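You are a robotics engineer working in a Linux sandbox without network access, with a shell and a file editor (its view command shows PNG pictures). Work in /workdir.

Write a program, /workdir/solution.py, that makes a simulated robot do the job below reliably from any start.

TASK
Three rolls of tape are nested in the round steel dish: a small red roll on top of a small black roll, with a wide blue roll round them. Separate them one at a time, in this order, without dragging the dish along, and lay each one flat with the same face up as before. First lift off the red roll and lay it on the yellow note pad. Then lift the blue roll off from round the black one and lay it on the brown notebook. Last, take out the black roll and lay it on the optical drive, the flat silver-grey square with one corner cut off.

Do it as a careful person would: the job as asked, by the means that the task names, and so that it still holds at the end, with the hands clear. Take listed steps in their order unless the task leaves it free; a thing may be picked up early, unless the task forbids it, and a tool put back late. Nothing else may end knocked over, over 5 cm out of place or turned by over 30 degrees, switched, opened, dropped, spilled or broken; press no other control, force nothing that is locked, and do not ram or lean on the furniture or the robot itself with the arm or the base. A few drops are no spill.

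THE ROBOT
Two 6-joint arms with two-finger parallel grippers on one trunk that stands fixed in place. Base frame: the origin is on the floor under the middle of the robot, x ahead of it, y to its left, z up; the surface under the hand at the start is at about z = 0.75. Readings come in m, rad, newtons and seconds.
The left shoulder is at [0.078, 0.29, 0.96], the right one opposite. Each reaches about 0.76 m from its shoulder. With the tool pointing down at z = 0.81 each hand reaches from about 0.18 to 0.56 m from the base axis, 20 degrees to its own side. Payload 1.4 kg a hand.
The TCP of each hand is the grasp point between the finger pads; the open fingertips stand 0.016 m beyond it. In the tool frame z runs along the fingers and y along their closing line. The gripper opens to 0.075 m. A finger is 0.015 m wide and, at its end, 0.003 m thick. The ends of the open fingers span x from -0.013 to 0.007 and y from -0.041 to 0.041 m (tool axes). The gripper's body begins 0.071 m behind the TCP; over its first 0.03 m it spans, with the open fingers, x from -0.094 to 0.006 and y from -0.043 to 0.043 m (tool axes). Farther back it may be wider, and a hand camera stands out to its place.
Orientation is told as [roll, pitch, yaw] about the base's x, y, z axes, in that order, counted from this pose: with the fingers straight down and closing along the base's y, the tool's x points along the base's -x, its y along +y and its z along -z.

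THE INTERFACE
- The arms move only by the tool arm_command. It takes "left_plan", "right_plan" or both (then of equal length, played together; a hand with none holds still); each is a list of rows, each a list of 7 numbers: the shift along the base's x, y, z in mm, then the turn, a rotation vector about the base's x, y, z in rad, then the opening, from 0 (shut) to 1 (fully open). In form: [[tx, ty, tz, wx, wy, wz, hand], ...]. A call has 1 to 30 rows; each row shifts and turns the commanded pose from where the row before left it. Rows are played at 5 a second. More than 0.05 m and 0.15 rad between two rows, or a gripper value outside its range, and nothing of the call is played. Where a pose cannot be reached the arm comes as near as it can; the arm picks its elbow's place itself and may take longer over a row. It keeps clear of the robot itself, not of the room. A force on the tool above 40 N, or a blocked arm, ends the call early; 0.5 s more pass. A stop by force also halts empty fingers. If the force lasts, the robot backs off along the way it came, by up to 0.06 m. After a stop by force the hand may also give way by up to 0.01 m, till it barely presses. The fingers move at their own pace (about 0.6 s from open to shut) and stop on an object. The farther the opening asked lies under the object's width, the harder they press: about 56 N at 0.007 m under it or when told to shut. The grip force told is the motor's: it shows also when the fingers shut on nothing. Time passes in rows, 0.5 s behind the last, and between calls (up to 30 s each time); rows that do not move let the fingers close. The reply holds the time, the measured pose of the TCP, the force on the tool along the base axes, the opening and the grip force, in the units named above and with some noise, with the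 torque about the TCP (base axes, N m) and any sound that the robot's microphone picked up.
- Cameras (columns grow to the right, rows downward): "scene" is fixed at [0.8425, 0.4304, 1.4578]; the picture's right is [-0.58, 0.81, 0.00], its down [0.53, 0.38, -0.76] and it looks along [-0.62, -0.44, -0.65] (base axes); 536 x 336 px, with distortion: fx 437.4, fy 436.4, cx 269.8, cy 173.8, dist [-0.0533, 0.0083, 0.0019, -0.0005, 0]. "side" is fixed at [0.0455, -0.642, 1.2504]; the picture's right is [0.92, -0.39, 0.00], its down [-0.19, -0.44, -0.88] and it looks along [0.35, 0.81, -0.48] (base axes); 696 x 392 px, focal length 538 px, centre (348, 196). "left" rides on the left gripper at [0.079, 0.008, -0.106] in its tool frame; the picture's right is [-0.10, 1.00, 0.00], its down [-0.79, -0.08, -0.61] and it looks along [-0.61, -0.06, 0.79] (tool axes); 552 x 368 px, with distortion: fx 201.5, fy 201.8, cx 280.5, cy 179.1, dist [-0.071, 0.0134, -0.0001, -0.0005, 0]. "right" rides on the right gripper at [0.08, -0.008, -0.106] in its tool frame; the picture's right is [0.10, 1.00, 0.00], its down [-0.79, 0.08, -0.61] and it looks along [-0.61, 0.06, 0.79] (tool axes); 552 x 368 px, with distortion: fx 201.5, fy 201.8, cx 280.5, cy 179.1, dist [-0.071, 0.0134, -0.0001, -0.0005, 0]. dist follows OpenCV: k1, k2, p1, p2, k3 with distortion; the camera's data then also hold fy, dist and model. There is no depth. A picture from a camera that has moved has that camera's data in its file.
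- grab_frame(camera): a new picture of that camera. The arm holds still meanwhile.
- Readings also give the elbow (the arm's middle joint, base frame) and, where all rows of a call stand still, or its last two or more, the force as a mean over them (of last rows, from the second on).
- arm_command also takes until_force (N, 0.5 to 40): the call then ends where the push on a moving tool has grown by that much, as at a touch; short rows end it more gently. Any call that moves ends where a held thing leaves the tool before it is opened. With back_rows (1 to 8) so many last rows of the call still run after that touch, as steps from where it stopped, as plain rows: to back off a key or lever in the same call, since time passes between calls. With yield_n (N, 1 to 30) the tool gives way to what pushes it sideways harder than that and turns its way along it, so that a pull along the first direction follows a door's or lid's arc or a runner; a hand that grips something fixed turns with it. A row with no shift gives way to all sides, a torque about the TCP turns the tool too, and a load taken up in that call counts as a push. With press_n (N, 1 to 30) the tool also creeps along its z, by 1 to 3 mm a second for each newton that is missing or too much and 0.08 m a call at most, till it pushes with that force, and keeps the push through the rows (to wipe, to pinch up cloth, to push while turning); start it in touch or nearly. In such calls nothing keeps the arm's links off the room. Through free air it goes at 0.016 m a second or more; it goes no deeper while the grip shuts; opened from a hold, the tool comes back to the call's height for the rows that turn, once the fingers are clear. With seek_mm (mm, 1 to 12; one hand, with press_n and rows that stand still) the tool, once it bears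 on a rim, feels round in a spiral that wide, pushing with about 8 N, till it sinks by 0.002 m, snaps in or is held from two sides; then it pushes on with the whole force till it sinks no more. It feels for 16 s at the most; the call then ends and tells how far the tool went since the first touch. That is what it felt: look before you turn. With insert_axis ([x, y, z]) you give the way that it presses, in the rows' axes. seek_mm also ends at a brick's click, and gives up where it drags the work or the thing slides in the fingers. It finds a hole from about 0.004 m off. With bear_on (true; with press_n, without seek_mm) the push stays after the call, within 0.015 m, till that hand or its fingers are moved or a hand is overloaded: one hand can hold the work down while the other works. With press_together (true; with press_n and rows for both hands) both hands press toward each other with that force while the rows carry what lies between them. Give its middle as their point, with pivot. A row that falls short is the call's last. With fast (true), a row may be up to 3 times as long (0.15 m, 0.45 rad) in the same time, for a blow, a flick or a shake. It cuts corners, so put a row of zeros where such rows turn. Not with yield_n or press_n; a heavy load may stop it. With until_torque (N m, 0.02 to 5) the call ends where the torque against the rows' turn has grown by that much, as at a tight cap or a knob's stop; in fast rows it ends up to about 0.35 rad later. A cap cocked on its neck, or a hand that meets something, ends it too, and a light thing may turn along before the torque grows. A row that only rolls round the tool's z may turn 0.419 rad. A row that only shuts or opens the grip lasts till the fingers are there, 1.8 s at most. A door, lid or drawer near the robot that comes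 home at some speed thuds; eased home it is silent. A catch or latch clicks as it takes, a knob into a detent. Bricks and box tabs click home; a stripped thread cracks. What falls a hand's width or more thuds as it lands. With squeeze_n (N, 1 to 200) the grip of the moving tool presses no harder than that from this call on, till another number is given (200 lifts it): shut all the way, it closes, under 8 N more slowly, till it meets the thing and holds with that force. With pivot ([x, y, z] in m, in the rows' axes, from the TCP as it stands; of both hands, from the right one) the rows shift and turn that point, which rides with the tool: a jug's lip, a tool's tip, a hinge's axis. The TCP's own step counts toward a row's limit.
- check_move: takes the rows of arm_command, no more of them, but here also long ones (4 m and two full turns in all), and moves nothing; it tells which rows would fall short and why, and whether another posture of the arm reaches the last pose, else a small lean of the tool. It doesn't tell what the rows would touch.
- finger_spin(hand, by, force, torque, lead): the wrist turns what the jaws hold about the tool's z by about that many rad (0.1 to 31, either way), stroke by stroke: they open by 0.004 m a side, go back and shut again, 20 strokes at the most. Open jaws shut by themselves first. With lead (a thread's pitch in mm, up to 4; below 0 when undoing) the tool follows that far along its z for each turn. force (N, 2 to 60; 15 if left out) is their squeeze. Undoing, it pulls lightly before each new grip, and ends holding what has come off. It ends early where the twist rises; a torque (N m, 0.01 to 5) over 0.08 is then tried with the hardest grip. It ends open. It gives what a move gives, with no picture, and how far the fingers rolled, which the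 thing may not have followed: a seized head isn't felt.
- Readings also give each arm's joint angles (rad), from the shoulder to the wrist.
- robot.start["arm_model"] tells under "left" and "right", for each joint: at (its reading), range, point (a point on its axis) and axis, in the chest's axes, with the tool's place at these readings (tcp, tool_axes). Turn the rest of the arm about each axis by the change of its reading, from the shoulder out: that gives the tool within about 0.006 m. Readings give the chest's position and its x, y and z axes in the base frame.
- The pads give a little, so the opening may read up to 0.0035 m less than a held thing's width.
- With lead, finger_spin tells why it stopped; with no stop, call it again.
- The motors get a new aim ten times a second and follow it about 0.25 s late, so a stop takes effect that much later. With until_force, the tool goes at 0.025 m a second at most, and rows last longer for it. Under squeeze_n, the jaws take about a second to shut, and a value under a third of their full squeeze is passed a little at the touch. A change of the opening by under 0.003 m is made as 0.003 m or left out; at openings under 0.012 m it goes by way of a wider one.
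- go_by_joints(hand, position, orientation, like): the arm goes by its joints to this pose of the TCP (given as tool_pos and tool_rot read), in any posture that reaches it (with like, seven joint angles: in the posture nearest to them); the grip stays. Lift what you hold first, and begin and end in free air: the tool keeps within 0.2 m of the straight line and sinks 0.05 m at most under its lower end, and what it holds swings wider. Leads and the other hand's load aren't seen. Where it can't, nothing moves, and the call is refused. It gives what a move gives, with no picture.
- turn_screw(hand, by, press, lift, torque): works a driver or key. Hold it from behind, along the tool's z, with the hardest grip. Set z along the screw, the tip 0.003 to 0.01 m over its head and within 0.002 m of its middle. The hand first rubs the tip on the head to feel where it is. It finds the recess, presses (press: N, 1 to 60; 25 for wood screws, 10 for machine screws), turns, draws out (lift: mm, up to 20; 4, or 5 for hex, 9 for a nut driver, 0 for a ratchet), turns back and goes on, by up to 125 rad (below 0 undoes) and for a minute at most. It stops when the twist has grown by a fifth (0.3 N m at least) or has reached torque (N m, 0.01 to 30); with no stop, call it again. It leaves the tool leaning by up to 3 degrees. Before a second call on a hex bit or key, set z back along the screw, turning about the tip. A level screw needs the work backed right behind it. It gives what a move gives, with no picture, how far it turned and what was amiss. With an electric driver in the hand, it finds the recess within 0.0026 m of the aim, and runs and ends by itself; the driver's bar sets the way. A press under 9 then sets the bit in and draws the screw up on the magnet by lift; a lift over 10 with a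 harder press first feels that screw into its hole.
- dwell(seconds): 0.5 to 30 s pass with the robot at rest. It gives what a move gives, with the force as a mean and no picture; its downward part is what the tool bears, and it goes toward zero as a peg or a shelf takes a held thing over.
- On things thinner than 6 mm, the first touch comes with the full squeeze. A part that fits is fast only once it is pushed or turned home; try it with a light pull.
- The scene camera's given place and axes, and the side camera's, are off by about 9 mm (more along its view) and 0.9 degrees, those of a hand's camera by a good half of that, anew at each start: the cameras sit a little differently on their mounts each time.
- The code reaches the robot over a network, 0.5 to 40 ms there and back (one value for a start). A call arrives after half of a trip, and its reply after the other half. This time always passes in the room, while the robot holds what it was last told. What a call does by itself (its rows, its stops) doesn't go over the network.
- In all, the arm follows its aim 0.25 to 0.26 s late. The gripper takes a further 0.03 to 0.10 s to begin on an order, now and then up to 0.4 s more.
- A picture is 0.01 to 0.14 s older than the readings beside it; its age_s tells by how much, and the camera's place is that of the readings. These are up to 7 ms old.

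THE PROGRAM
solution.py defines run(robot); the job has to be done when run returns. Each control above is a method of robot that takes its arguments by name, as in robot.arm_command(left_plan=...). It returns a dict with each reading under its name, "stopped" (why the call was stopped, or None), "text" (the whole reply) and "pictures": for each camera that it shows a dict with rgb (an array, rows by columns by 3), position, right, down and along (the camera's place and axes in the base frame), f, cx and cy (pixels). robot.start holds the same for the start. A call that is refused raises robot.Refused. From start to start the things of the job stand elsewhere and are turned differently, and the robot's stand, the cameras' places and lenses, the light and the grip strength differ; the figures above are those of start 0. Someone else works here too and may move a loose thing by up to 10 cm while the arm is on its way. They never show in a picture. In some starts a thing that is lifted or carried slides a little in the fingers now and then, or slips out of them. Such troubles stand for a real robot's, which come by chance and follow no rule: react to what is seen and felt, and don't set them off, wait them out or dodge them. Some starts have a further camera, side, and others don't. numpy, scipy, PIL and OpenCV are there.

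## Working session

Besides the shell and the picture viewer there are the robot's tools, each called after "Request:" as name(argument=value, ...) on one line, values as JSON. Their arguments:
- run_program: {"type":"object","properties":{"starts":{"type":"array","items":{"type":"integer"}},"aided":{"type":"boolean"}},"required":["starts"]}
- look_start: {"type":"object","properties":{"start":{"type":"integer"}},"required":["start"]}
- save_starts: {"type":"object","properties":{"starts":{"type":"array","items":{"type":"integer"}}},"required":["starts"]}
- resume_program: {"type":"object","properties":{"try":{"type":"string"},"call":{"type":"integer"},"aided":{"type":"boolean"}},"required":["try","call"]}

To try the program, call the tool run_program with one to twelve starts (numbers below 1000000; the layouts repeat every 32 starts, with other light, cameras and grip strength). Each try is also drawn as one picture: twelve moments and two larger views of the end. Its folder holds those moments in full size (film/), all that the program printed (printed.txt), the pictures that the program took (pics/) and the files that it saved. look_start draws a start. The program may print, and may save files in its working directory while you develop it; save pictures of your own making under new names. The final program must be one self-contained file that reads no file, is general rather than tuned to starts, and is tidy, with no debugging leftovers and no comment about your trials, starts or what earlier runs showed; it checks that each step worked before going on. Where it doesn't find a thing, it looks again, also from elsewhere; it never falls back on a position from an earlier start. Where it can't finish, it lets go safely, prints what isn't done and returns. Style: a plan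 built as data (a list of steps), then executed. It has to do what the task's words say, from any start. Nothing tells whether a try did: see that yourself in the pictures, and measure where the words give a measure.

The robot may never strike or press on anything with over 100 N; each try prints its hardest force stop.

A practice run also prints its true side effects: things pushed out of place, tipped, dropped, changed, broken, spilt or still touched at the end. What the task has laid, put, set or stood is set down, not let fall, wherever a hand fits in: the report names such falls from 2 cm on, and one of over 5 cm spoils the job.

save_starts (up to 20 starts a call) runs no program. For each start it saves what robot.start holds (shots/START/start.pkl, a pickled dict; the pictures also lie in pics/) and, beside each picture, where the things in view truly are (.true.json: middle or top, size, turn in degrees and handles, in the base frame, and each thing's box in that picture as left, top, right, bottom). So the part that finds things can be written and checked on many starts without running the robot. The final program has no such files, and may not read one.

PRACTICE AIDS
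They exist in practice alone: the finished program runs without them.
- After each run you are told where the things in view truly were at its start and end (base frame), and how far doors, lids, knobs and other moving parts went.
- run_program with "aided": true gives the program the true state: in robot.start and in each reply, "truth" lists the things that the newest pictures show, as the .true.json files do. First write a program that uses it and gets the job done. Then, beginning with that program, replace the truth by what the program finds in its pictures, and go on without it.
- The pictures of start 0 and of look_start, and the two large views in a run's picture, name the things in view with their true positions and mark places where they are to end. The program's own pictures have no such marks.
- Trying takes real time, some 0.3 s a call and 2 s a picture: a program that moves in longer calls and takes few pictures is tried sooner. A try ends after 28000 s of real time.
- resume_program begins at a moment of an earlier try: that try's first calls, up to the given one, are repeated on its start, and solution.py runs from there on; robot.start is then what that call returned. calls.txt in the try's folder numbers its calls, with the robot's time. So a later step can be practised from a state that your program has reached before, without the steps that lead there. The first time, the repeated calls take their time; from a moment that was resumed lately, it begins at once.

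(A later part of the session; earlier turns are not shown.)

```bash
cd /workdir && cat src/d_things.py src/e_hand.py
```

```text
# ---------------------------------------------------------------- the things and how they look

def ramp(values, low, high):
    return np.clip((values - low) / (high - low), 0, 1)


@dataclass(frozen=True)
class Colour:
    """A soft box in hue (degrees), saturation and brightness; each bound is a (no, yes) pair."""
    hue: float
    hue_spread: tuple
    saturation: tuple
    brightness: tuple

    def votes(self, rgb):
        """From +1 for a pixel of this colour to -1 for any other."""
        hue, saturation, brightness = np.moveaxis(cv2.cvtColor(rgb / 255, cv2.COLOR_RGB2HSV), -1, 0)
        away = np.abs((hue - self.hue + 180) % 360 - 180)
        share = ramp(away, *self.hue_spread) * ramp(saturation, *self.saturation) * ramp(brightness, *self.brightness)
        return np.float32(2 * share - 1)


ANY_HUE = (400, 200)
RED_TAPE = Colour(0, (24, 14), (0.2, 0.38), (0.1, 0.2))
BLUE_TAPE = Colour(223, (18, 10), (0.22, 0.38), (0.28, 0.42))
BLACK_TAPE = Colour(0, ANY_HUE, (0.6, 0.4), (0.55, 0.35))
CARDBOARD = Colour(38, (35, 22), (0.08, 0.18), (0.08, 0.18))
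WARM = Colour(20, (53, 40), (0.08, 0.18), (0.08, 0.18))
STEEL = Colour(0, ANY_HUE, (0.27, 0.17), (0.06, 0.14))
YELLOW = Colour(55, (16, 11), (0.18, 0.28), (0.2, 0.35))
BROWN = Colour(39, (15, 9), (0.22, 0.36), (0.18, 0.32))
SKY_BLUE = Colour(200, (17, 10), (0.22, 0.4), (0.25, 0.4))
SILVER = Colour(0, ANY_HUE, (0.24, 0.15), (0.3, 0.44))


@dataclass(frozen=True)
class RoundThing:
    """A round thing; its frame lies in the middle of its upper face, z along its axis.

    Seen from above it shows bands (colour, inner and outer radius in mm, weight; a negative weight
    where the colour must not be) and rims (radius in mm, the colour mix that falls there).
    """
    name: str
    radius: float
    height: float
    bands: tuple
    rims: tuple

    headings = (0.0,)

    def patches(self, x, y):
        r = 1000 * np.hypot(x, y)
        return [(colour, (r > inner) & (r < outer), weight) for colour, inner, outer, weight in self.bands]

    @cached_property
    def outline(self):
        out = round_directions(72)
        return Outline.join([(out * radius / 1000, np.cross(UP, out), out, mix) for radius, mix in self.rims])

    def outline_from(self, camera):
        return self.outline

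    @cached_property
    def corners(self):
        rim = self.radius * round_directions(24)
        return np.vstack([rim, rim - self.height * UP])


@dataclass(frozen=True)
class Roll(RoundThing):
    hole: float

    clues = 40

    def distance(self, points):
        r, z = np.hypot(points[..., 0], points[..., 1]), points[..., 2]
        return np.max([self.hole - r, r - self.radius, z, -self.height - z], 0)


@dataclass(frozen=True)
class Dish(RoundThing):
    depth: float
    floor_radius: float

    clues = 5

    def distance(self, points):
        r, z = np.hypot(points[..., 0], points[..., 1]), points[..., 2]
        wall = 0.92 * (self.floor_radius - r) + 0.39 * (z + self.depth)
        return np.max([r - self.radius, z, np.minimum(z + self.depth, wall)], 0)


@dataclass(frozen=True)
class Support:
    """A flat thing that takes a roll; its frame lies in the middle of its top.

    Each face has a colour, the colour mix that falls at its edge, corners in mm, and the weights
    for its colour within and round it.
    """
    name: str
    height: float
    faces: tuple
    headings: tuple
    coloured_sides: bool = False

    clues = 16

    @cached_property
    def radius(self):
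        return np.linalg.norm(self.outline.points, axis=1).max()

    @property
    def leeway(self):
        """How far from the middle a roll may lie."""
        return 0.3 * self.radius

    def patches(self, x, y):
        parts = []
        for colour, _, corners, (within, around) in self.faces:
            depth = np.reshape([cv2.pointPolygonTest(np.float32(corners), spot, True)
                                for spot in zip(1000 * x.ravel(), 1000 * y.ravel())], x.shape)
            parts += [(colour, depth > 1, within), (colour, (depth < -3) & (depth > -16), around)]
        return parts

    @cached_property
    def outline(self):
        parts = []
        for _, mix, corners, _ in self.faces:
            corners = np.c_[corners, np.zeros(len(corners))] / 1000
            for a, b in zip(corners, np.roll(corners, -1, 0)):
                count = int(np.linalg.norm(b - a) / 0.004)
                points = a + (np.arange(count)[:, None] + 0.5) / count * (b - a)
                parts.append((points, unit(b - a), np.cross(unit(b - a), UP), mix))
        return Outline.join(parts)

    def outline_from(self, camera):
        """Where the sides have the colour of the top, the edges that face the camera show at the foot."""
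        points, outward = self.outline.points, self.outline.outward
        low = self.coloured_sides & (((camera - points) * outward).sum(1) > 0)
        return replace(self.outline, points=points - np.outer(low, self.height * UP))

    def distance(self, points):
        low, high = self.outline.points.min(0), self.outline.points.max(0)
        return np.maximum(np.maximum(low - points, points - high)[..., :2].max(-1), points[..., 2])


def box(left, bottom, right, top):
    return (left, bottom), (right, bottom), (right, top), (left, top)


INTO_CORE = (-0.5, -0.5, 0)
RED = Roll("red roll", 0.031, 0.019,
           ((RED_TAPE, 21, 31, 0.55), (RED_TAPE, 3, 15, -0.25), (RED_TAPE, 34, 43, -0.2)),
           ((17, INTO_CORE), (20.2, (0, 1, 0)), (31, (1, -0.6, 0))), hole=0.017)
BLUE = Roll("blue roll", 0.056, 0.025,
            ((BLUE_TAPE, 42, 56, 0.55), (BLUE_TAPE, 24, 36, -0.25), (BLUE_TAPE, 59, 68, -0.2)),
            ((38, INTO_CORE), (41, (0.7, 0, -0.5)), (56, (-0.6, 0, 1))), hole=0.038)
BLACK = Roll("black roll", 0.031, 0.019,
             ((CARDBOARD, 17, 20.2, 0.45), (WARM, 21.2, 31, -0.25), (BLACK_TAPE, 21.2, 31, 0.3)),
             ((17, INTO_CORE), (20.2, (0.6, 0.4, 0))), hole=0.017)
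DISH = Dish("steel dish", 0.075, 0.042, ((STEEL, 72, 76, 0.6), (STEEL, 79, 88, -0.4)),
            ((74.5, (0.9, 0.4, -0.4)),), depth=0.028, floor_radius=0.057)
PAD = Support("yellow note pad", 0.010,
              ((YELLOW, (0.5, 0.5, -0.2), box(-38, -38, 38, 38), (0.6, -0.4)),), tuple(range(0, 90, 10)),
              coloured_sides=True)
NOTEBOOK = Support("brown notebook", 0.008,
                   ((BROWN, (0.9, 0.4, -0.9), box(-50, -56, 50, 75), (0.35, -0.1)),
                    (SKY_BLUE, (-0.5, 0.2, 0.8), box(-50, -75, 50, -56), (0.4, -0.15))), tuple(range(0, 360, 10)))
DRIVE = Support("optical drive", 0.013,
                ((SILVER, (0, 0.2, 0.8), ((-64, -62), (64, -62), (64, 65), (-38.5, 65), (-38.5, 50), (-64, 29)),
                  (0.6, -0.4)),), tuple(range(0, 360, 10)))

DISH_FLOOR = TABLE + DISH.height - DISH.depth
FIRST_LEVELS = {RED: DISH_FLOOR + BLACK.height + RED.height, BLUE: DISH_FLOOR + BLUE.height,
                BLACK: DISH_FLOOR + BLACK.height,
                **{thing: TABLE + thing.height for thing in (DISH, PAD, NOTEBOOK, DRIVE)}}
WORK_AREA = np.array([[0.2, -0.7], [0.82, 0.7]])


# ---------------------------------------------------------------- finding things

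def cell_for(thing):
    return 0.0015 if thing.radius < 0.04 else 0.003


@lru_cache(maxsize=None)
def stencils(thing):
    """The grid of points round a thing's middle and, for each heading, how much each colour counts there."""
    half = int((thing.radius + 0.018) / cell_for(thing))
    x, y = np.meshgrid(*[np.arange(-half, half + 1) * cell_for(thing)] * 2)
    weights = {}
    for colour, area, weight in thing.patches(x, y):
        weights[colour] = weights.get(colour, 0) + np.float32(weight * area / area.sum())
    turns = [cv2.getRotationMatrix2D((half, half), -heading, 1) for heading in thing.headings]
    return np.stack([x, y, 0 * x], -1), [
        {colour: cv2.warpAffine(stencil, matrix, stencil.shape) for colour, stencil in weights.items()}
        for matrix in turns]


def colour_votes(view, points, colours):
    """For a grid of points: how free the view of each is, and each colour's votes there."""
    pixels = view.project(points)
    rgb, free = sample(view.rgb, pixels), sample(view.free, pixels)
    return free, {colour: colour.votes(rgb) * free for colour in colours}


def flat_guesses(view, thing, level, area):
    """The flat poses at this level, within the area, whose colours are most like the thing's."""
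    margin, turned = thing.radius + 0.018, stencils(thing)[1]
    x, y = np.meshgrid(*[np.arange(low - margin, high + margin, cell_for(thing)) for low, high in area.T])
    votes = colour_votes(view, np.stack([x, y, np.full_like(x, level)], -1), turned[0])[1]
    scores = np.array([sum(cv2.filter2D(votes[colour], -1, stencil, borderType=cv2.BORDER_CONSTANT)
                           for colour, stencil in weights.items()) for weights in turned])
    scores[:, (x < area[0, 0]) | (x > area[1, 0]) | (y < area[0, 1]) | (y > area[1, 1])] = -1
    headings = np.array(thing.headings)
    for _ in range(5):
        index, row, column = np.unravel_index(scores.argmax(), scores.shape)
        if scores[index, row, column] < 0.1:
            return
        yield lying([x[row, column], y[row, column], level], np.radians(headings[index]))
        alike = np.abs((headings - headings[index] + 180) % 360 - 180) < 35
        scores[alike[:, None, None] & (np.hypot(x - x[row, column], y - y[row, column]) < 0.3 * thing.radius)] = -1


def tilted_guesses(view, roll, area):
    """The poses of any tilt and height, within the area, whose colours are most like the roll's."""
    axes = [np.linspace(low, high, 80) for low, high in area.T] + [TABLE + np.array([0.02, 0.035, 0.05, 0.065])]
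    centres = np.stack(np.meshgrid(*axes), -1).reshape(-1, 3)
    pixels = view.project(centres)
    slopes = np.float32(np.stack([(view.project(centres + 1e-3 * axis) - pixels) / 1e-3 for axis in np.eye(3)], 1))
    votes = {colour: colour.votes(view.rgb) * view.free for colour, *_ in roll.bands}
    normals = np.vstack([np.sin(tilt) * round_directions(1 + int(17 * np.sin(tilt))) + np.cos(tilt) * UP
                         for tilt in np.radians([0, 20, 40, 60, 80])])
    scores = np.zeros((len(normals), len(centres)))
    for score, normal in zip(scores, normals):
        for colour, inner, outer, weight in roll.bands:
            ring = np.float32(round_directions(16) @ turn_onto(UP, normal).T * (inner + outer) / 2000)
            score += weight * sample(votes[colour], np.float32(pixels)[:, None] + ring @ slopes).mean(1)
        score[(view.pose[:3, 3] - centres) @ normal < 0] = -1
    for _ in range(24):
        index, place = np.unravel_index(scores.argmax(), scores.shape)
        yield lying(centres[place], 0, normals[index])
        near = np.linalg.norm(pixels - pixels[place], axis=1) < roll.radius * np.abs(slopes[place]).max() / 2
        scores[np.outer(normals @ normals[index] > 0.9, near)] = -1


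def match_from(view, thing, guess, covariance, prior=None):
    """Fit the thing's outline from a guess, then judge from -1 to 1 how well the colours agree."""
    pixels_per_metre = view.focal[0] / np.linalg.norm(guess[:3, 3] - view.pose[:3, 3])
    reaches = np.geomspace(np.clip(0.007 * pixels_per_metre, 3, 14), 1.5, 6)
    outline = thing.outline_from(carry(inverse(guess), view.pose[:3, 3]))
    match = fit_outline([(view, outline)], guess, guess if prior is None else prior, covariance, reaches, thing.clues)
    points, (weights, *_) = stencils(thing)
    free, votes = colour_votes(view, carry(match.pose, points), weights)
    match.colours = (sum((votes[colour] * stencil).sum() for colour, stencil in weights.items())
                     / max(sum((free * np.abs(stencil)).sum() for stencil in weights.values()), 0.1))
    return match


def convincing(matches, seen=0.5, agreement=0.5, colours=0.3):
    return [match for match in matches if match.seen > seen and match.agreement > agreement and match.colours > colours]


def best_of(matches):
    return max(matches, key=lambda match: match.worth, default=None)


def around(place, distance=0.14):
    return np.array([place[:2] - distance, place[:2] + distance])


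def distinct(matches):
    """The matches of a roll, the best first, without those that repeat a better one."""
    kept = []
    for match in sorted(matches, key=lambda match: -match.worth):
        if all(apart(match.pose, other.pose) > 0.01 or match.pose[:3, 2] @ other.pose[:3, 2] < 0.99 for other in kept):
            kept.append(match)
    return kept


# ---------------------------------------------------------------- arms and hands

# A finger in the tool frame: how thick it is along z, and where its far edge runs (mm).
FINGER_FRONT = 6.0
FINGER_THICKNESS = ((-70, -50, -10.5, 14), (23.5, 23.0, 7.1, 2.85))
FINGER_FAR_EDGE = ((-70, -35, -15, 0, 8, 14), (-90, -49.6, -32.4, -19.7, -11.0, -2.4))
FINGER_RECESS = ((-35, 14), (2.3, -0.16))
FINGER_APEX = (5.0, 1.5, 16.0)
MOUNT_DOUBT = spread_of(0.006, 0.006, 0.4, 0.4)
FIRST_DOUBT = np.diag([0.007, 0.04, 0.04]) ** 2
DOUBT_PER_LOOK, DOUBT_PER_METRE = np.array([0.0005, 0.003, 0.003]), np.array([0.012, 0.07, 0.07])
DRIFT_PER_LOOK, DRIFT_PER_METRE = 0.003, 0.04
ELBOW, LEAST_BEND = 2, 0.72
JOINT_LAG = np.array([0.003, 0.008, 0.007, 0.005, 0.0035, 0.004])


def finger_edges(width, side, z):
    """Points at these heights on a finger's outer front edge, inner front edge and far edge (m)."""
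    z = np.asarray(z, float)
    front = np.full_like(z, FINGER_FRONT)
    edges = [(front, np.interp(z, *FINGER_THICKNESS)), (front, 0 * z),
             (np.interp(z, *FINGER_FAR_EDGE), np.interp(z, *FINGER_RECESS))]
    return np.array([np.c_[x, side * (500 * width + y), z] for x, y in edges]) / 1000


def finger_outline(width):
    brighter, parts = np.full(3, -1 / 3), []
    for side in (-1, 1):
        outer = finger_edges(width, side, np.linspace(14, -48, 32))[0]
        far = finger_edges(width, side, np.linspace(14, -32, 20))[2]
        apex = np.tile(np.add(FINGER_APEX, [0, 500 * width, 0]) * [1, side, 1] / 1000, (4, 1))
        parts += [(outer, unit(np.gradient(outer, axis=0)), (0, side, 0), brighter),
                  (far, unit(np.gradient(far, axis=0)), (0, -side, 0), brighter),
                  (apex, (0, 1, 0), UP, brighter)]
    return Outline.join(parts)


def tool_pose(position, heading, lean):
    """The tool facing this heading, its fingers leaning that far forward from straight down."""
    return pose(position, turn(UP * heading) @ turn([0, -lean, 0]) @ FINGERS_DOWN)


class Linkage:
    """The joints of one arm: which poses they reach, with the elbow kept bent, and how they move the tool."""

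    def __init__(self, model, chest):
        self.moving = np.flatnonzero(np.linalg.norm(model["axis"], axis=1) > 0.5)
        self.at, self.range = np.array(model["at"])[self.moving], np.array(model["range"])[self.moving]
        self.range[ELBOW, 0] = LEAST_BEND
        self.points = carry(chest, model["point"])[self.moving]
        self.axes = unit(np.array(model["axis"])[self.moving] @ chest[:3, :3].T)
        self.tool = chest @ pose(model["tcp"], np.transpose(model["tool_axes"]))
        self.foot = self.points[0] * [1, 1, 0]

    def outward(self, points):
        return unit(points * [1, 1, 0] - self.foot)

    def bearing(self, point):
        return np.arctan2(point[1] - self.foot[1], point[0] - self.foot[0])

    def forward(self, angles):
        """Tool positions, rotations and Jacobians for rows of joint angles."""
        rotation, shift = np.tile(np.eye(3), (len(angles), 1, 1)), np.zeros((len(angles), 3))
        hinges = []
        for axis, point, change in zip(self.axes, self.points, (angles - self.at).T):
            hinges.append((rotation @ axis, rotation @ point + shift))
            rotation = rotation @ Rotation.from_rotvec(np.outer(change, axis)).as_matrix()
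            shift = hinges[-1][1] - rotation @ point
        position = rotation @ self.tool[:3, 3] + shift
        jacobian = np.stack([np.c_[np.cross(axis, position - point), axis] for axis, point in hinges], -1)
        return position, rotation @ self.tool[:3, :3], jacobian

    def reaches(self, positions, rotations):
        """Which of these poses the arm reaches with its joints clear of their ends."""
        weights = np.repeat([1.0, 0.2], 3)
        angles = np.tile(self.at, (len(positions), 1))
        for _ in range(25):
            position, rotation, jacobian = self.forward(angles)
            miss = weights * np.c_[positions - position, turn_vector(rotations @ rotation.transpose(0, 2, 1))]
            scaled = weights[:, None] * jacobian
            transposed = scaled.transpose(0, 2, 1)
            step = np.linalg.solve(transposed @ scaled + 1e-4 * np.eye(6), transposed @ miss[..., None])[..., 0]
            step /= np.maximum(1, np.abs(step).max(1, keepdims=True) / 0.35)
            angles = np.clip(angles + step, self.range[:, 0] + 0.06, self.range[:, 1] - 0.06)
        return np.linalg.norm(miss, axis=1) < 0.0005


class Hand:
    """One arm with its gripper and camera.

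    The tool truly lies some millimetres and degrees from its readings. The pictures correct that:
    lift is added to the read height, skew turns the read orientation, and doubt holds the variances
    that are left in the height and the two tilts.
    """

    def __init__(self, robot, name):
        start = robot.start
        self.robot, self.name = robot, name
        self.linkage = Linkage(start["arm_model"][name], pose(start["chest position"], np.transpose(start["chest axes"])))
        self.take_readings(start)
        self.aim, self.opening = self.read, FULL_OPENING
        self.lift, self.skew, self.doubt = 0.0, np.eye(3), FIRST_DOUBT
        self.aligned_at = self.read
        self.picture = start["pictures"][name]
        self.given_mount = self.mount = inverse(self.read) @ View(self.picture).pose
        self.mount_agreement = 0.0

    def take_readings(self, reply):
        rotation = Rotation.from_euler("xyz", reply[f"{self.name}_tool_rot"]).as_matrix()
        self.read = pose(reply[f"{self.name}_tool_pos"], rotation @ FINGERS_DOWN)
        self.angles = np.array(reply[f"{self.name}_joint angles"])[self.linkage.moving]
        self.width = reply[f"{self.name}_width"]

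    @property
    def tool(self):
        return pose(self.read[:3, 3] + self.lift * UP, self.skew @ self.read[:3, :3])

    def as_read(self, goal):
        return pose(goal[:3, 3] - self.lift * UP, self.skew.T @ goal[:3, :3])

    def reaches(self, goals, spare=0.006):
        """Which of these tool poses are in reach, with some way to spare."""
        positions = goals[:, :3, 3] + spare * self.linkage.outward(goals[:, :3, 3])
        return self.linkage.reaches(positions, self.skew.T @ goals[:, :3, :3])

    def drawn_in(self, goal):
        """The goal, drawn toward the arm's foot as far as it takes to reach it."""
        goals = np.tile(goal, (40, 1, 1))
        goals[:, :3, 3] -= np.outer(np.arange(40) * 0.004, self.linkage.outward(goal[:3, 3]))
        return goals[self.reaches(goals, spare=0.003).argmax()]

    def play(self, aims):
        """Send the arm through these commanded poses and let it come to rest."""
        aims = aims + aims[-1:] * 2
        for first in range(0, len(aims), 30):
            chunk, grip = aims[first:first + 30], self.opening / FULL_OPENING
            steps = [difference(aim, last) for aim, last in zip(chunk, [self.aim] + chunk)]
            rows = [[*(step[:3] * 1000).tolist(), *step[3:].tolist(), float(grip)] for step in steps]
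            try:
                reply = self.robot.arm_command(**{f"{self.name}_plan": rows})
            except self.robot.Refused as refusal:
                raise Setback(f"a move of the {self.name} arm was refused: {refusal}") from refusal
            self.take_readings(reply)
            cut_short = reply["stopped"] or "out of reach" in reply["text"]
            self.aim = self.read if cut_short else chunk[-1]
            if reply["stopped"]:
                raise Setback(f"the {self.name} arm stopped: {reply['stopped']}")
            if cut_short:
                return

    def sweep(self, aim, pace):
        """Go to a commanded pose along an arc about the arm's foot, starting and ending gently."""
        def coordinates(frame):
            radius = np.linalg.norm(frame[:2, 3] - self.linkage.foot[:2])
            angles = Rotation.from_matrix(frame[:3, :3] @ FINGERS_DOWN).as_euler("xyz")
            return np.r_[radius, self.linkage.bearing(frame[:3, 3]), frame[2, 3], angles]

        start = coordinates(self.aim)
        change = coordinates(aim) - start
        length = np.linalg.norm(change[:3] * [1, start[0] + max(change[0], 0), 1])
        count = int(np.ceil(1.3 * max(length / pace, np.abs(change[3:]).sum() / 0.13, 1e-6)))
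        time = np.arange(1, count + 1) / count
        progress = 0.4 * time + 0.6 * time ** 2 * (3 - 2 * time)
        aims = [pose(self.linkage.foot + [radius * np.cos(bearing), radius * np.sin(bearing), z],
                     Rotation.from_euler("xyz", angles).as_matrix() @ FINGERS_DOWN)
                for radius, bearing, z, *angles in start + np.outer(progress, change)]
        self.play(aims)

    def move(self, goal, pace):
        """Go to a true tool pose; on a short way, lead each joint that has to move by the lag of its friction."""
        target = self.as_read(goal)
        if np.linalg.norm(difference(target, self.read)[:3]) < 0.09:
            jacobian = self.linkage.forward(self.angles[None])[2][0]
            to_joints = np.linalg.solve(jacobian.T @ jacobian + 1e-5 * np.eye(6), jacobian.T)
            needed = to_joints @ difference(target, self.read)
            lag = np.clip(to_joints @ difference(self.aim, self.read), -3 * JOINT_LAG, 3 * JOINT_LAG)
            lead = np.sign(needed) * np.maximum(JOINT_LAG, lag * np.sign(needed))
            target = nudged(target, jacobian @ np.where(np.abs(needed) > 0.001, lead, lag))
        self.sweep(target, pace)

    def settle(self, goal, tolerance, pace):
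        """Go to a true tool pose and correct until the readings are within the tolerance."""
        for _ in range(4):
            self.move(goal, pace)
            if np.linalg.norm(goal[:3, 3] - self.tool[:3, 3]) < tolerance:
                return

    def rise_to(self, level, pace):
        if level > self.tool[2, 3] + 0.002:
            self.move(self.drawn_in(shifted(self.tool, (level - self.tool[2, 3]) * UP)), pace)

    def set_opening(self, opening):
        self.opening = opening
        self.play([self.aim])

    def pause(self):
        self.take_readings(self.robot.dwell(seconds=0.5))

    def take_picture(self):
        self.picture = self.robot.grab_frame(camera=self.name)["pictures"][self.name]
        return View(self.picture)

    def last_view(self):
        """The last picture, placed where the camera is now, with the hand's own parts marked."""
        view = View(self.picture)
        view.pose = self.tool @ self.mount
        for side, part in product((-1, 1), ((16, 14, 0, -10), (-10, -50, -70))):
            view.cover(carry(self.tool, finger_edges(self.width, side, part).reshape(-1, 3)))
        view.cover(carry(self.tool, list(product((-0.094, 0.008), (-0.062, 0.062), (-0.064, -0.11)))))
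        return view

    def look(self):
        self.read = self.take_picture().pose @ inverse(self.given_mount)
        return self.last_view()

    def leverage(self, frame):
        """How a thing seems to move when the tool is shifted and turned about the TCP."""
        matrix = np.eye(6)
        matrix[:3, 3:] = np.cross(np.eye(3), frame[:3, 3] - self.tool[:3, 3]).T
        return matrix

    def uncertainty(self):
        """The covariance of the tool's pose, grown with the way since it was last aligned."""
        change = difference(self.read, self.aligned_at)
        way = min(np.linalg.norm(change[:3]) + 0.1 * np.linalg.norm(change[3:]), 0.3)
        covariance = spread_of(DRIFT_PER_LOOK + way * DRIFT_PER_METRE, 0, 0, 0)
        covariance[2:5, 2:5] = self.doubt + np.diag((DOUBT_PER_LOOK + way * DOUBT_PER_METRE) ** 2)
        return covariance

    def expect(self, frame, sideways, heading_degrees):
        """How far from this pose a flat thing may seem to lie that is itself unsure by so much."""
        leverage = self.leverage(frame)
        return leverage @ (self.uncertainty() + spread_of(sideways, 0, 0, heading_degrees)) @ leverage.T

    def correction(self, frame, level):
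        """The further lift and skew with which a thing seen at this pose lies flat at the level."""
        skew = turn_onto(frame[:3, 2], UP)
        return level - self.tool[2, 3] - skew[2] @ (frame[:3, 3] - self.tool[:3, 3]), skew

    def may_lie_flat(self, frame, level):
        lift, skew = self.correction(frame, level)
        bounds = 3 * np.sqrt(np.diag(self.uncertainty())[2:5]) + [0.003, 0.03, 0.03]
        return np.all(np.abs([lift, *turn_vector(skew)[:2]]) < bounds)

    def align(self, match, level):
        """Correct the tool's pose by a thing that lies flat at this level, and return the thing's true pose."""
        back = np.linalg.inv(self.leverage(match.pose))
        self.doubt, self.aligned_at = (back @ match.covariance @ back.T)[2:5, 2:5], self.read
        seen = inverse(self.tool) @ match.pose
        lift, skew = self.correction(match.pose, level)
        self.lift, self.skew = self.lift + lift, skew @ self.skew
        return self.tool @ seen

    def calibrate(self):
        """Find where the camera truly sits, from the outline of the fingers; tell if it fits well."""
        sights = []
        for opening in (0.045, FULL_OPENING):
            self.set_opening(opening)
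            view = self.take_picture()
            view.pose = self.given_mount = inverse(self.read) @ view.pose
            sights.append((view, finger_outline(self.width)))
        guesses = [pose(self.given_mount[:3, :3] @ [right, down, 0])
                   for down, right in product(np.linspace(-0.012, 0.012, 5), np.linspace(-0.009, 0.009, 4))]
        best = max((fit_outline(sights, guess, pose(), MOUNT_DOUBT, (9, 7, 5, 3, 2, 1.5), 120) for guess in guesses),
                   key=lambda match: match.agreement)
        if best.agreement > self.mount_agreement:
            self.mount, self.mount_agreement = inverse(best.pose) @ self.given_mount, best.agreement
        note("calib", self.name, best.agreement, difference(self.mount, self.given_mount) * 1000)
        return best.agreement > 0.8
```

```bash
cd /workdir && cat src/f_world.py src/g_grips.py
```

```text
# ---------------------------------------------------------------- where things lie

TOP_DOWN = (RED, BLACK, BLUE, DISH, PAD, NOTEBOOK, DRIVE)
ANY_WAY = spread_of(0.015, 0.015, 15, 1)
NEARLY_KNOWN = spread_of(0.01, 0.01, 6, 5)
ARM_ERROR = 0.05
DOUBT_PER_THING = np.diag([0.0015, 0.008, 0.008]) ** 2


class World:
    """Where each thing was last seen.

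    A loose roll may lie at any height and tilt; for each, the matches of its last picture are kept,
    because one picture leaves it open which way it tilts.
    """

    def __init__(self):
        self.poses, self.loose = {}, {}

    def centre(self, thing):
        return self.poses[thing][:3, 3]

    def level(self, thing):
        return self.centre(thing)[2] if thing in self.poses else FIRST_LEVELS[thing]

    def lies_on(self, roll, support):
        seat = inverse(self.poses[support]) @ self.poses[roll]
        flat = seat[2, 2] > np.cos(np.radians(6)) and abs(seat[2, 3] - roll.height) < 0.005
        return flat and np.hypot(*seat[:2, 3]) < support.leeway

    def clearance(self, points, but=()):
        """How far each row of points keeps from the things."""
        return np.min([thing.distance(carry(inverse(frame), points)).min(-1)
                       for thing, frame in self.poses.items() if thing not in but], 0)

    def scan(self, view, thing):
        """Search the whole table in the picture of a fixed camera; tell if the thing was found."""
        level = TABLE + thing.height if thing in self.loose else self.level(thing)
        covariance = ANY_WAY if thing in self.loose else spread_of(0.02, 0.001, 0.1, 15)
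        match = best_of(convincing([match_from(view, thing, guess, covariance)
                                    for guess in flat_guesses(view, thing, level, WORK_AREA)], agreement=0.4))
        show(view, thing, match)
        if match:
            self.poses[thing] = pose(np.r_[match.pose[:2, 3], level], match.pose[:3, :3])
        return match is not None

    def hides(self, other, thing, camera):
        """Whether a round thing may be in the way of a thing's face; a roll shows within and before wider ones."""
        if other is thing or not isinstance(other, RoundThing) or self.level(other) < self.level(thing) + 0.002:
            return False
        if not isinstance(thing, Roll) or other.radius <= thing.radius:
            return True
        away = (self.poses.get(thing, self.poses[other])[:3, 3] - self.centre(other))[:2]
        return np.linalg.norm(away) > other.radius and away @ (camera - self.centre(thing))[:2] < 0

    def past_others(self, view, thing):
        """The view with those parts of other round things marked that rise above this thing's face."""
        view = deepcopy(view)
        for other, frame in self.poses.items():
            if self.hides(other, thing, view.pose[:3, 3]):
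                view.cover(np.maximum(carry(frame, other.corners), [-np.inf, -np.inf, self.level(thing)]))
        return view

    def shows_nearby(self, view, thing):
        if thing not in self.poses or apart(self.poses[thing], view.pose) > 0.33:
            return False
        pixels = view.project(carry(self.poses[thing], thing.outline.points))
        return sample(self.past_others(view, thing).free, pixels).mean() > 0.25

    def near_match(self, hand, view, thing, seen, colours=0.3):
        """A flat thing about where it was."""
        known = self.poses[thing]
        covariance = hand.expect(known, 0, 3)
        guesses = [known] + [shifted(known, shift) for shift in 0.011 * round_directions(6)]
        matches = convincing([match_from(view, thing, guess, covariance, known) for guess in guesses], seen, 0.5, colours)
        return best_of(match for match in matches if hand.may_lie_flat(match.pose, known[2, 3]))

    def far_match(self, hand, view, thing, area):
        """A flat thing plainly seen anywhere in the area."""
        level = self.level(thing)
        matches = convincing([match_from(view, thing, guess, hand.expect(guess, 0.02, 15))
                              for guess in flat_guesses(view, thing, level, area)], 0.45, 0.55)
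        return best_of(match for match in matches if hand.may_lie_flat(match.pose, level))

    def sight_flat(self, hand, view, thing, match, settled=frozenset()):
        """Align the hand by a flat thing and note its pose. A small shift of the first thing in a picture is
        the arm's error and holds for all; any other takes along what lies in, on or under the thing."""
        show(view, thing, match)
        if match is None:
            return False
        frame, known = hand.align(match, self.level(thing)), self.poses.get(thing)
        for other in self.poses.keys() - settled if known is not None else ():
            if not settled and apart(frame, known) < ARM_ERROR or apart(self.poses[other], known) < 0.03:
                self.poses[other] = shifted(self.poses[other], (frame - known)[:3, 3])
        self.poses[thing] = frame
        report(hand, thing, frame)
        return True

    def sight_loose(self, hand, view, roll, area):
        """Note a loose roll's likeliest pose; tell if this picture and the one before agree on it."""
        def fits(picture, guesses):
            covariance = NEARLY_KNOWN if area is None else ANY_WAY
            return convincing([match_from(picture, roll, guess, covariance) for guess in guesses], seen=0.35)

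        def seen_before(match):
            return any(apart(match.pose, old) < 0.02 and match.pose[:3, 2] @ old[:3, 2] > 0.985 for old in earlier)

        earlier = [match.pose for match in self.loose[roll]]
        confirmed = list(filter(seen_before, fits(self.past_others(view, roll), earlier)))
        if confirmed or area is not None:
            self.loose[roll] = distinct(confirmed or fits(view, tilted_guesses(view, roll, area)))
        if self.loose[roll]:
            self.poses[roll] = self.loose[roll][0].pose
        show(view, roll, best_of(self.loose[roll]))
        note("    loose", len(earlier), len(confirmed), [(np.round(m.worth, 2).item(), np.round(m.pose[:3, 2], 2).tolist()) for m in self.loose[roll]])
        report(hand, roll, self.poses.get(roll, np.eye(4)))
        return bool(confirmed)

    def track(self, hand, view, thing):
        """See a thing again from close by, where little of it may show and a roll's face may shine."""
        if thing in self.loose:
            return self.sight_loose(hand, view, thing, None)
        colours = -1 if isinstance(thing, Roll) else 0.3
        return self.sight_flat(hand, view, thing, self.near_match(hand, self.past_others(view, thing), thing, 0.1, colours))

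    def search(self, hand, view, sought, place):
        """Look for the sought thing round this place, and for the others that are in view; return those found."""
        found = set()
        for thing in TOP_DOWN:
            view.pose = hand.tool @ hand.mount
            if thing is not sought and not self.shows_nearby(view, thing):
                continue
            hand.doubt = hand.doubt + DOUBT_PER_THING
            area = around(place if thing is sought else self.centre(thing))
            if thing in self.loose:
                seen = thing is sought and self.sight_loose(hand, view, thing, area)
            else:
                clear = self.past_others(view, thing)
                near = self.near_match(hand, clear, thing, 0.2) if thing in self.poses else None
                far = self.far_match(hand, clear, thing, area) if thing is sought or isinstance(thing, RoundThing) else None
                moved = far and (not near or far.worth > 1.15 * near.worth)
                seen = self.sight_flat(hand, clear, thing, far if moved else near, found)
            if seen:
                found.add(thing)
        return found


# ---------------------------------------------------------------- choosing grips and places

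PINCH = np.array([-0.001, 0.0, 0.010])
TIP_CORNERS = np.array([[0.005, 0.0, 0.016], [-0.002, 0.0, 0.016]])
CAMERA_BOX = np.array(list(product((0.056, 0.085, 0.112), (-0.034, 0, 0.034), (-0.086, -0.14))))
GRIP_DEPTH = {RED: 0.012, BLUE: 0.015, BLACK: 0.014}
LEAN_COSTS = {15: 0, 20: 1, 7: 1.5, 25: 2, 30: 3, 0: 3, 35: 5, 40: 8, 45: 13}
SWINGS = np.radians(np.arange(-90, 91, 15))
CARRY_LEVEL = FIRST_LEVELS[DISH] + 0.014
LOOK_LEVEL, LOOK_LEAN = TABLE + 0.13, np.radians(15)
NEAREST_X = 0.3
DETOUR_COST = 40


@dataclass
class Grip:
    """A way to take a roll: across the whole of it (side 0), or by its wall at one side."""
    hand: Hand
    roll: Roll
    side: int
    lean: float
    depth: float
    heading: float = 0.0

    @property
    def width(self):
        return self.roll.radius - self.roll.hole if self.side else 2 * self.roll.radius

    @property
    def opening(self):
        return self.width + 0.0045 if self.side else FULL_OPENING

    @property
    def release_opening(self):
        return self.width + min(0.016, self.roll.hole / 2) if self.side else FULL_OPENING

    @property
    def hold(self):
        """The tool's pose in the roll's frame."""
        rotation = tool_pose((0, 0, 0), 0, self.lean)[:3, :3]
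        wall, lowest = (self.roll.hole + self.roll.radius) / 2, (TIP_CORNERS @ rotation.T)[:, 2].min()
        return pose([-(rotation @ PINCH)[0], self.side * wall, -lowest - self.depth], rotation)

    def tool_at(self, frame, height=0.0):
        return lying(frame[:3, 3] + height * frame[:3, 2], self.heading, frame[:3, 2]) @ self.hold


def cheapest(hand, goals, costs, spare, lifts=(0.0, 0.04)):
    """The index and cost of the cheapest goal that the hand reaches and can rise from; the cost may be infinite."""
    order = np.argsort(costs)[:np.isfinite(costs).sum()]
    for chunk in np.split(order, range(40, len(order), 160)) if len(order) else ():
        reached = hand.reaches(np.concatenate([shifted(goals[chunk], lift * UP) for lift in lifts]), spare)
        reached = reached.reshape(len(lifts), -1).all(0)
        if reached.any():
            return chunk[reached.argmax()], costs[chunk[reached.argmax()]]
    return 0, np.inf


def crowding(world, goals, opening, wanted):
    """One for each millimetre that the hand at these goals lacks of the wanted room."""
    fingers = [finger_edges(opening, side, (16, 8, 0, -10, -25, -50, -70)).reshape(-1, 3) for side in (-1, 1)]
    points = carry_each(goals, np.vstack(fingers + [CAMERA_BOX]))
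    room = np.minimum(world.clearance(points), points[..., 2].min(1) - TABLE)
    return np.where(room > -0.005, 1000 * np.maximum(0, wanted - room), np.inf)


def choose_seat(world, grip, hold, places, costs, spare):
    """The best pose of the held roll on one of these places, and its cost."""
    seats = np.array([lying(place + grip.roll.height * UP, grip.hand.linkage.bearing(place) + swing)
                      for place in places for swing in SWINGS])
    room = world.clearance(carry_each(shifted(seats, 0.004 * UP), grip.roll.corners), but=[grip.roll])
    costs = np.add.outer(costs, np.abs(SWINGS)).ravel() + 2000 * np.maximum(0, 0.003 - room)
    costs += crowding(world, seats @ hold, grip.release_opening, 0.004)
    index, cost = cheapest(grip.hand, seats @ hold, costs, spare)
    return seats[index], cost


def seat_on(world, grip, hold, support, spare):
    """The held roll's pose on the support, as near to the middle as reach and room allow, and its cost."""
    distances = np.arange(0.004, 0.75 * support.leeway, 0.004)
    ways = round_directions(6) @ turn(UP * grip.hand.linkage.bearing(world.centre(support))).T
    offsets = np.vstack([np.zeros(3), *np.multiply.outer(distances, ways)])
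    return choose_seat(world, grip, hold, world.centre(support) + offsets, np.linalg.norm(offsets, axis=1) / 0.0025, spare)


def seat_aside(world, grip, hold, overview, near):
    """The held roll's pose on a bare part of the table, near this place."""
    places = np.array(list(product(np.arange(NEAREST_X + 0.05, 0.56, 0.03), np.arange(-0.5, 0.51, 0.03), [TABLE])))
    discs = places[:, None] + np.vstack([size * round_directions(24) for size in np.linspace(0, grip.roll.radius + 0.035, 6)])
    clutter = sample(overview.rgb, overview.project(discs)).std(1).mean(1)
    crowded = np.maximum(0, -world.clearance(discs))
    costs = np.linalg.norm(places - near, axis=1) / 0.02 + clutter / 2 + 4000 * crowded
    return choose_seat(world, grip, hold, places, costs, 0.01)[0]


def choose_grip(world, hands, roll, support, failures):
    """The grip that suits both the roll and its support best; tool poses that have failed count against it."""
    frame, best, least = world.poses[roll], None, np.inf
    sides = (0, -1, 1) if 2 * roll.radius < FULL_OPENING else (-1, 1)
    for shallower, lean, side, hand in product((0, 0.004), LEAN_COSTS, sides, hands):
        grip = Grip(hand, roll, side, np.radians(lean), GRIP_DEPTH[roll] - shallower)
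        cost = (LEAN_COSTS[lean] + shallower / 0.001 + 6 * (side != 0 and 0 in sides)
                + np.linalg.norm(frame[:2, 3] - hand.linkage.foot[:2]) / 0.2)
        if cost >= least:
            continue
        turned = [replace(grip, heading=hand.linkage.bearing(frame[:3, 3]) + swing) for swing in SWINGS]
        goals = np.array([option.tool_at(frame) for option in turned])
        costs = cost + 2 * np.abs(SWINGS) + np.max([crowding(world, shifted(goals, height * frame[:3, 2]), grip.opening, 0.002)
                                                    for height in (0, 0.01, 0.02, 0.035)], 0)
        for failure in failures:
            costs += 5 * (np.abs(goals - failure)[:, :3] < [0.3, 0.3, 0.3, 0.02]).all((1, 2))
        index, cost = cheapest(hand, goals, np.where(costs < least, costs, np.inf), 0.008)
        if cost < least:
            cost += min(seat_on(world, grip, grip.hold, support, 0.01)[1], DETOUR_COST)
        if cost < least:
            best, least = turned[index], cost
    if best is None:
        raise Setback(f"no hand gets at the {roll.name}")
    note("grip", roll.name, best.hand.name, "side", best.side, "lean", np.degrees(best.lean), "swing", np.degrees(best.heading - best.hand.linkage.bearing(frame[:3, 3])), "depth", best.depth, "cost", least)
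    return best


def choose_viewpoint(hand, view, stance, place, radius, side, elsewhere=False):
    """The tool pose that shows most of a ring round the place, from this side; stance is the pose right over it."""
    offsets = list(product(np.arange(-0.28, 0.05, 0.04), np.arange(-0.16, 0.17, 0.04), [0]))
    swings = np.repeat(np.linspace(-1.6, 1.6, 9), len(offsets))
    spots = np.array([lying(place * [1, 1, 0], hand.linkage.bearing(place) + swing) @ pose(offset)
                      for swing, offset in zip(swings, offsets * 9)])
    goals = spots @ stance
    ring = carry_each(hand.tool @ np.linalg.inv(goals), place + radius * round_directions(36))
    shares = sample(cv2.erode(view.free, np.ones((15, 15))), view.project(ring)).mean(1)
    facing = unit((goals @ hand.mount)[:, :3, 3] - place)[:, :2] @ side[:2]
    ways = np.linalg.norm(goals[:, :3, 3] - hand.tool[:3, 3], axis=1)
    costs = (2 * np.linalg.norm(spots[:, :2, 3] - place[:2], axis=1) + 0.5 * ways - shares - facing
             + 0.1 * np.abs(swings) + 2 * (spots[:, 0, 3] < NEAREST_X) + elsewhere * (ways < 0.07))
    index, cost = cheapest(hand, goals, costs, 0.006, lifts=(0.0,))
    return goals[index] if np.isfinite(cost) else hand.tool
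```

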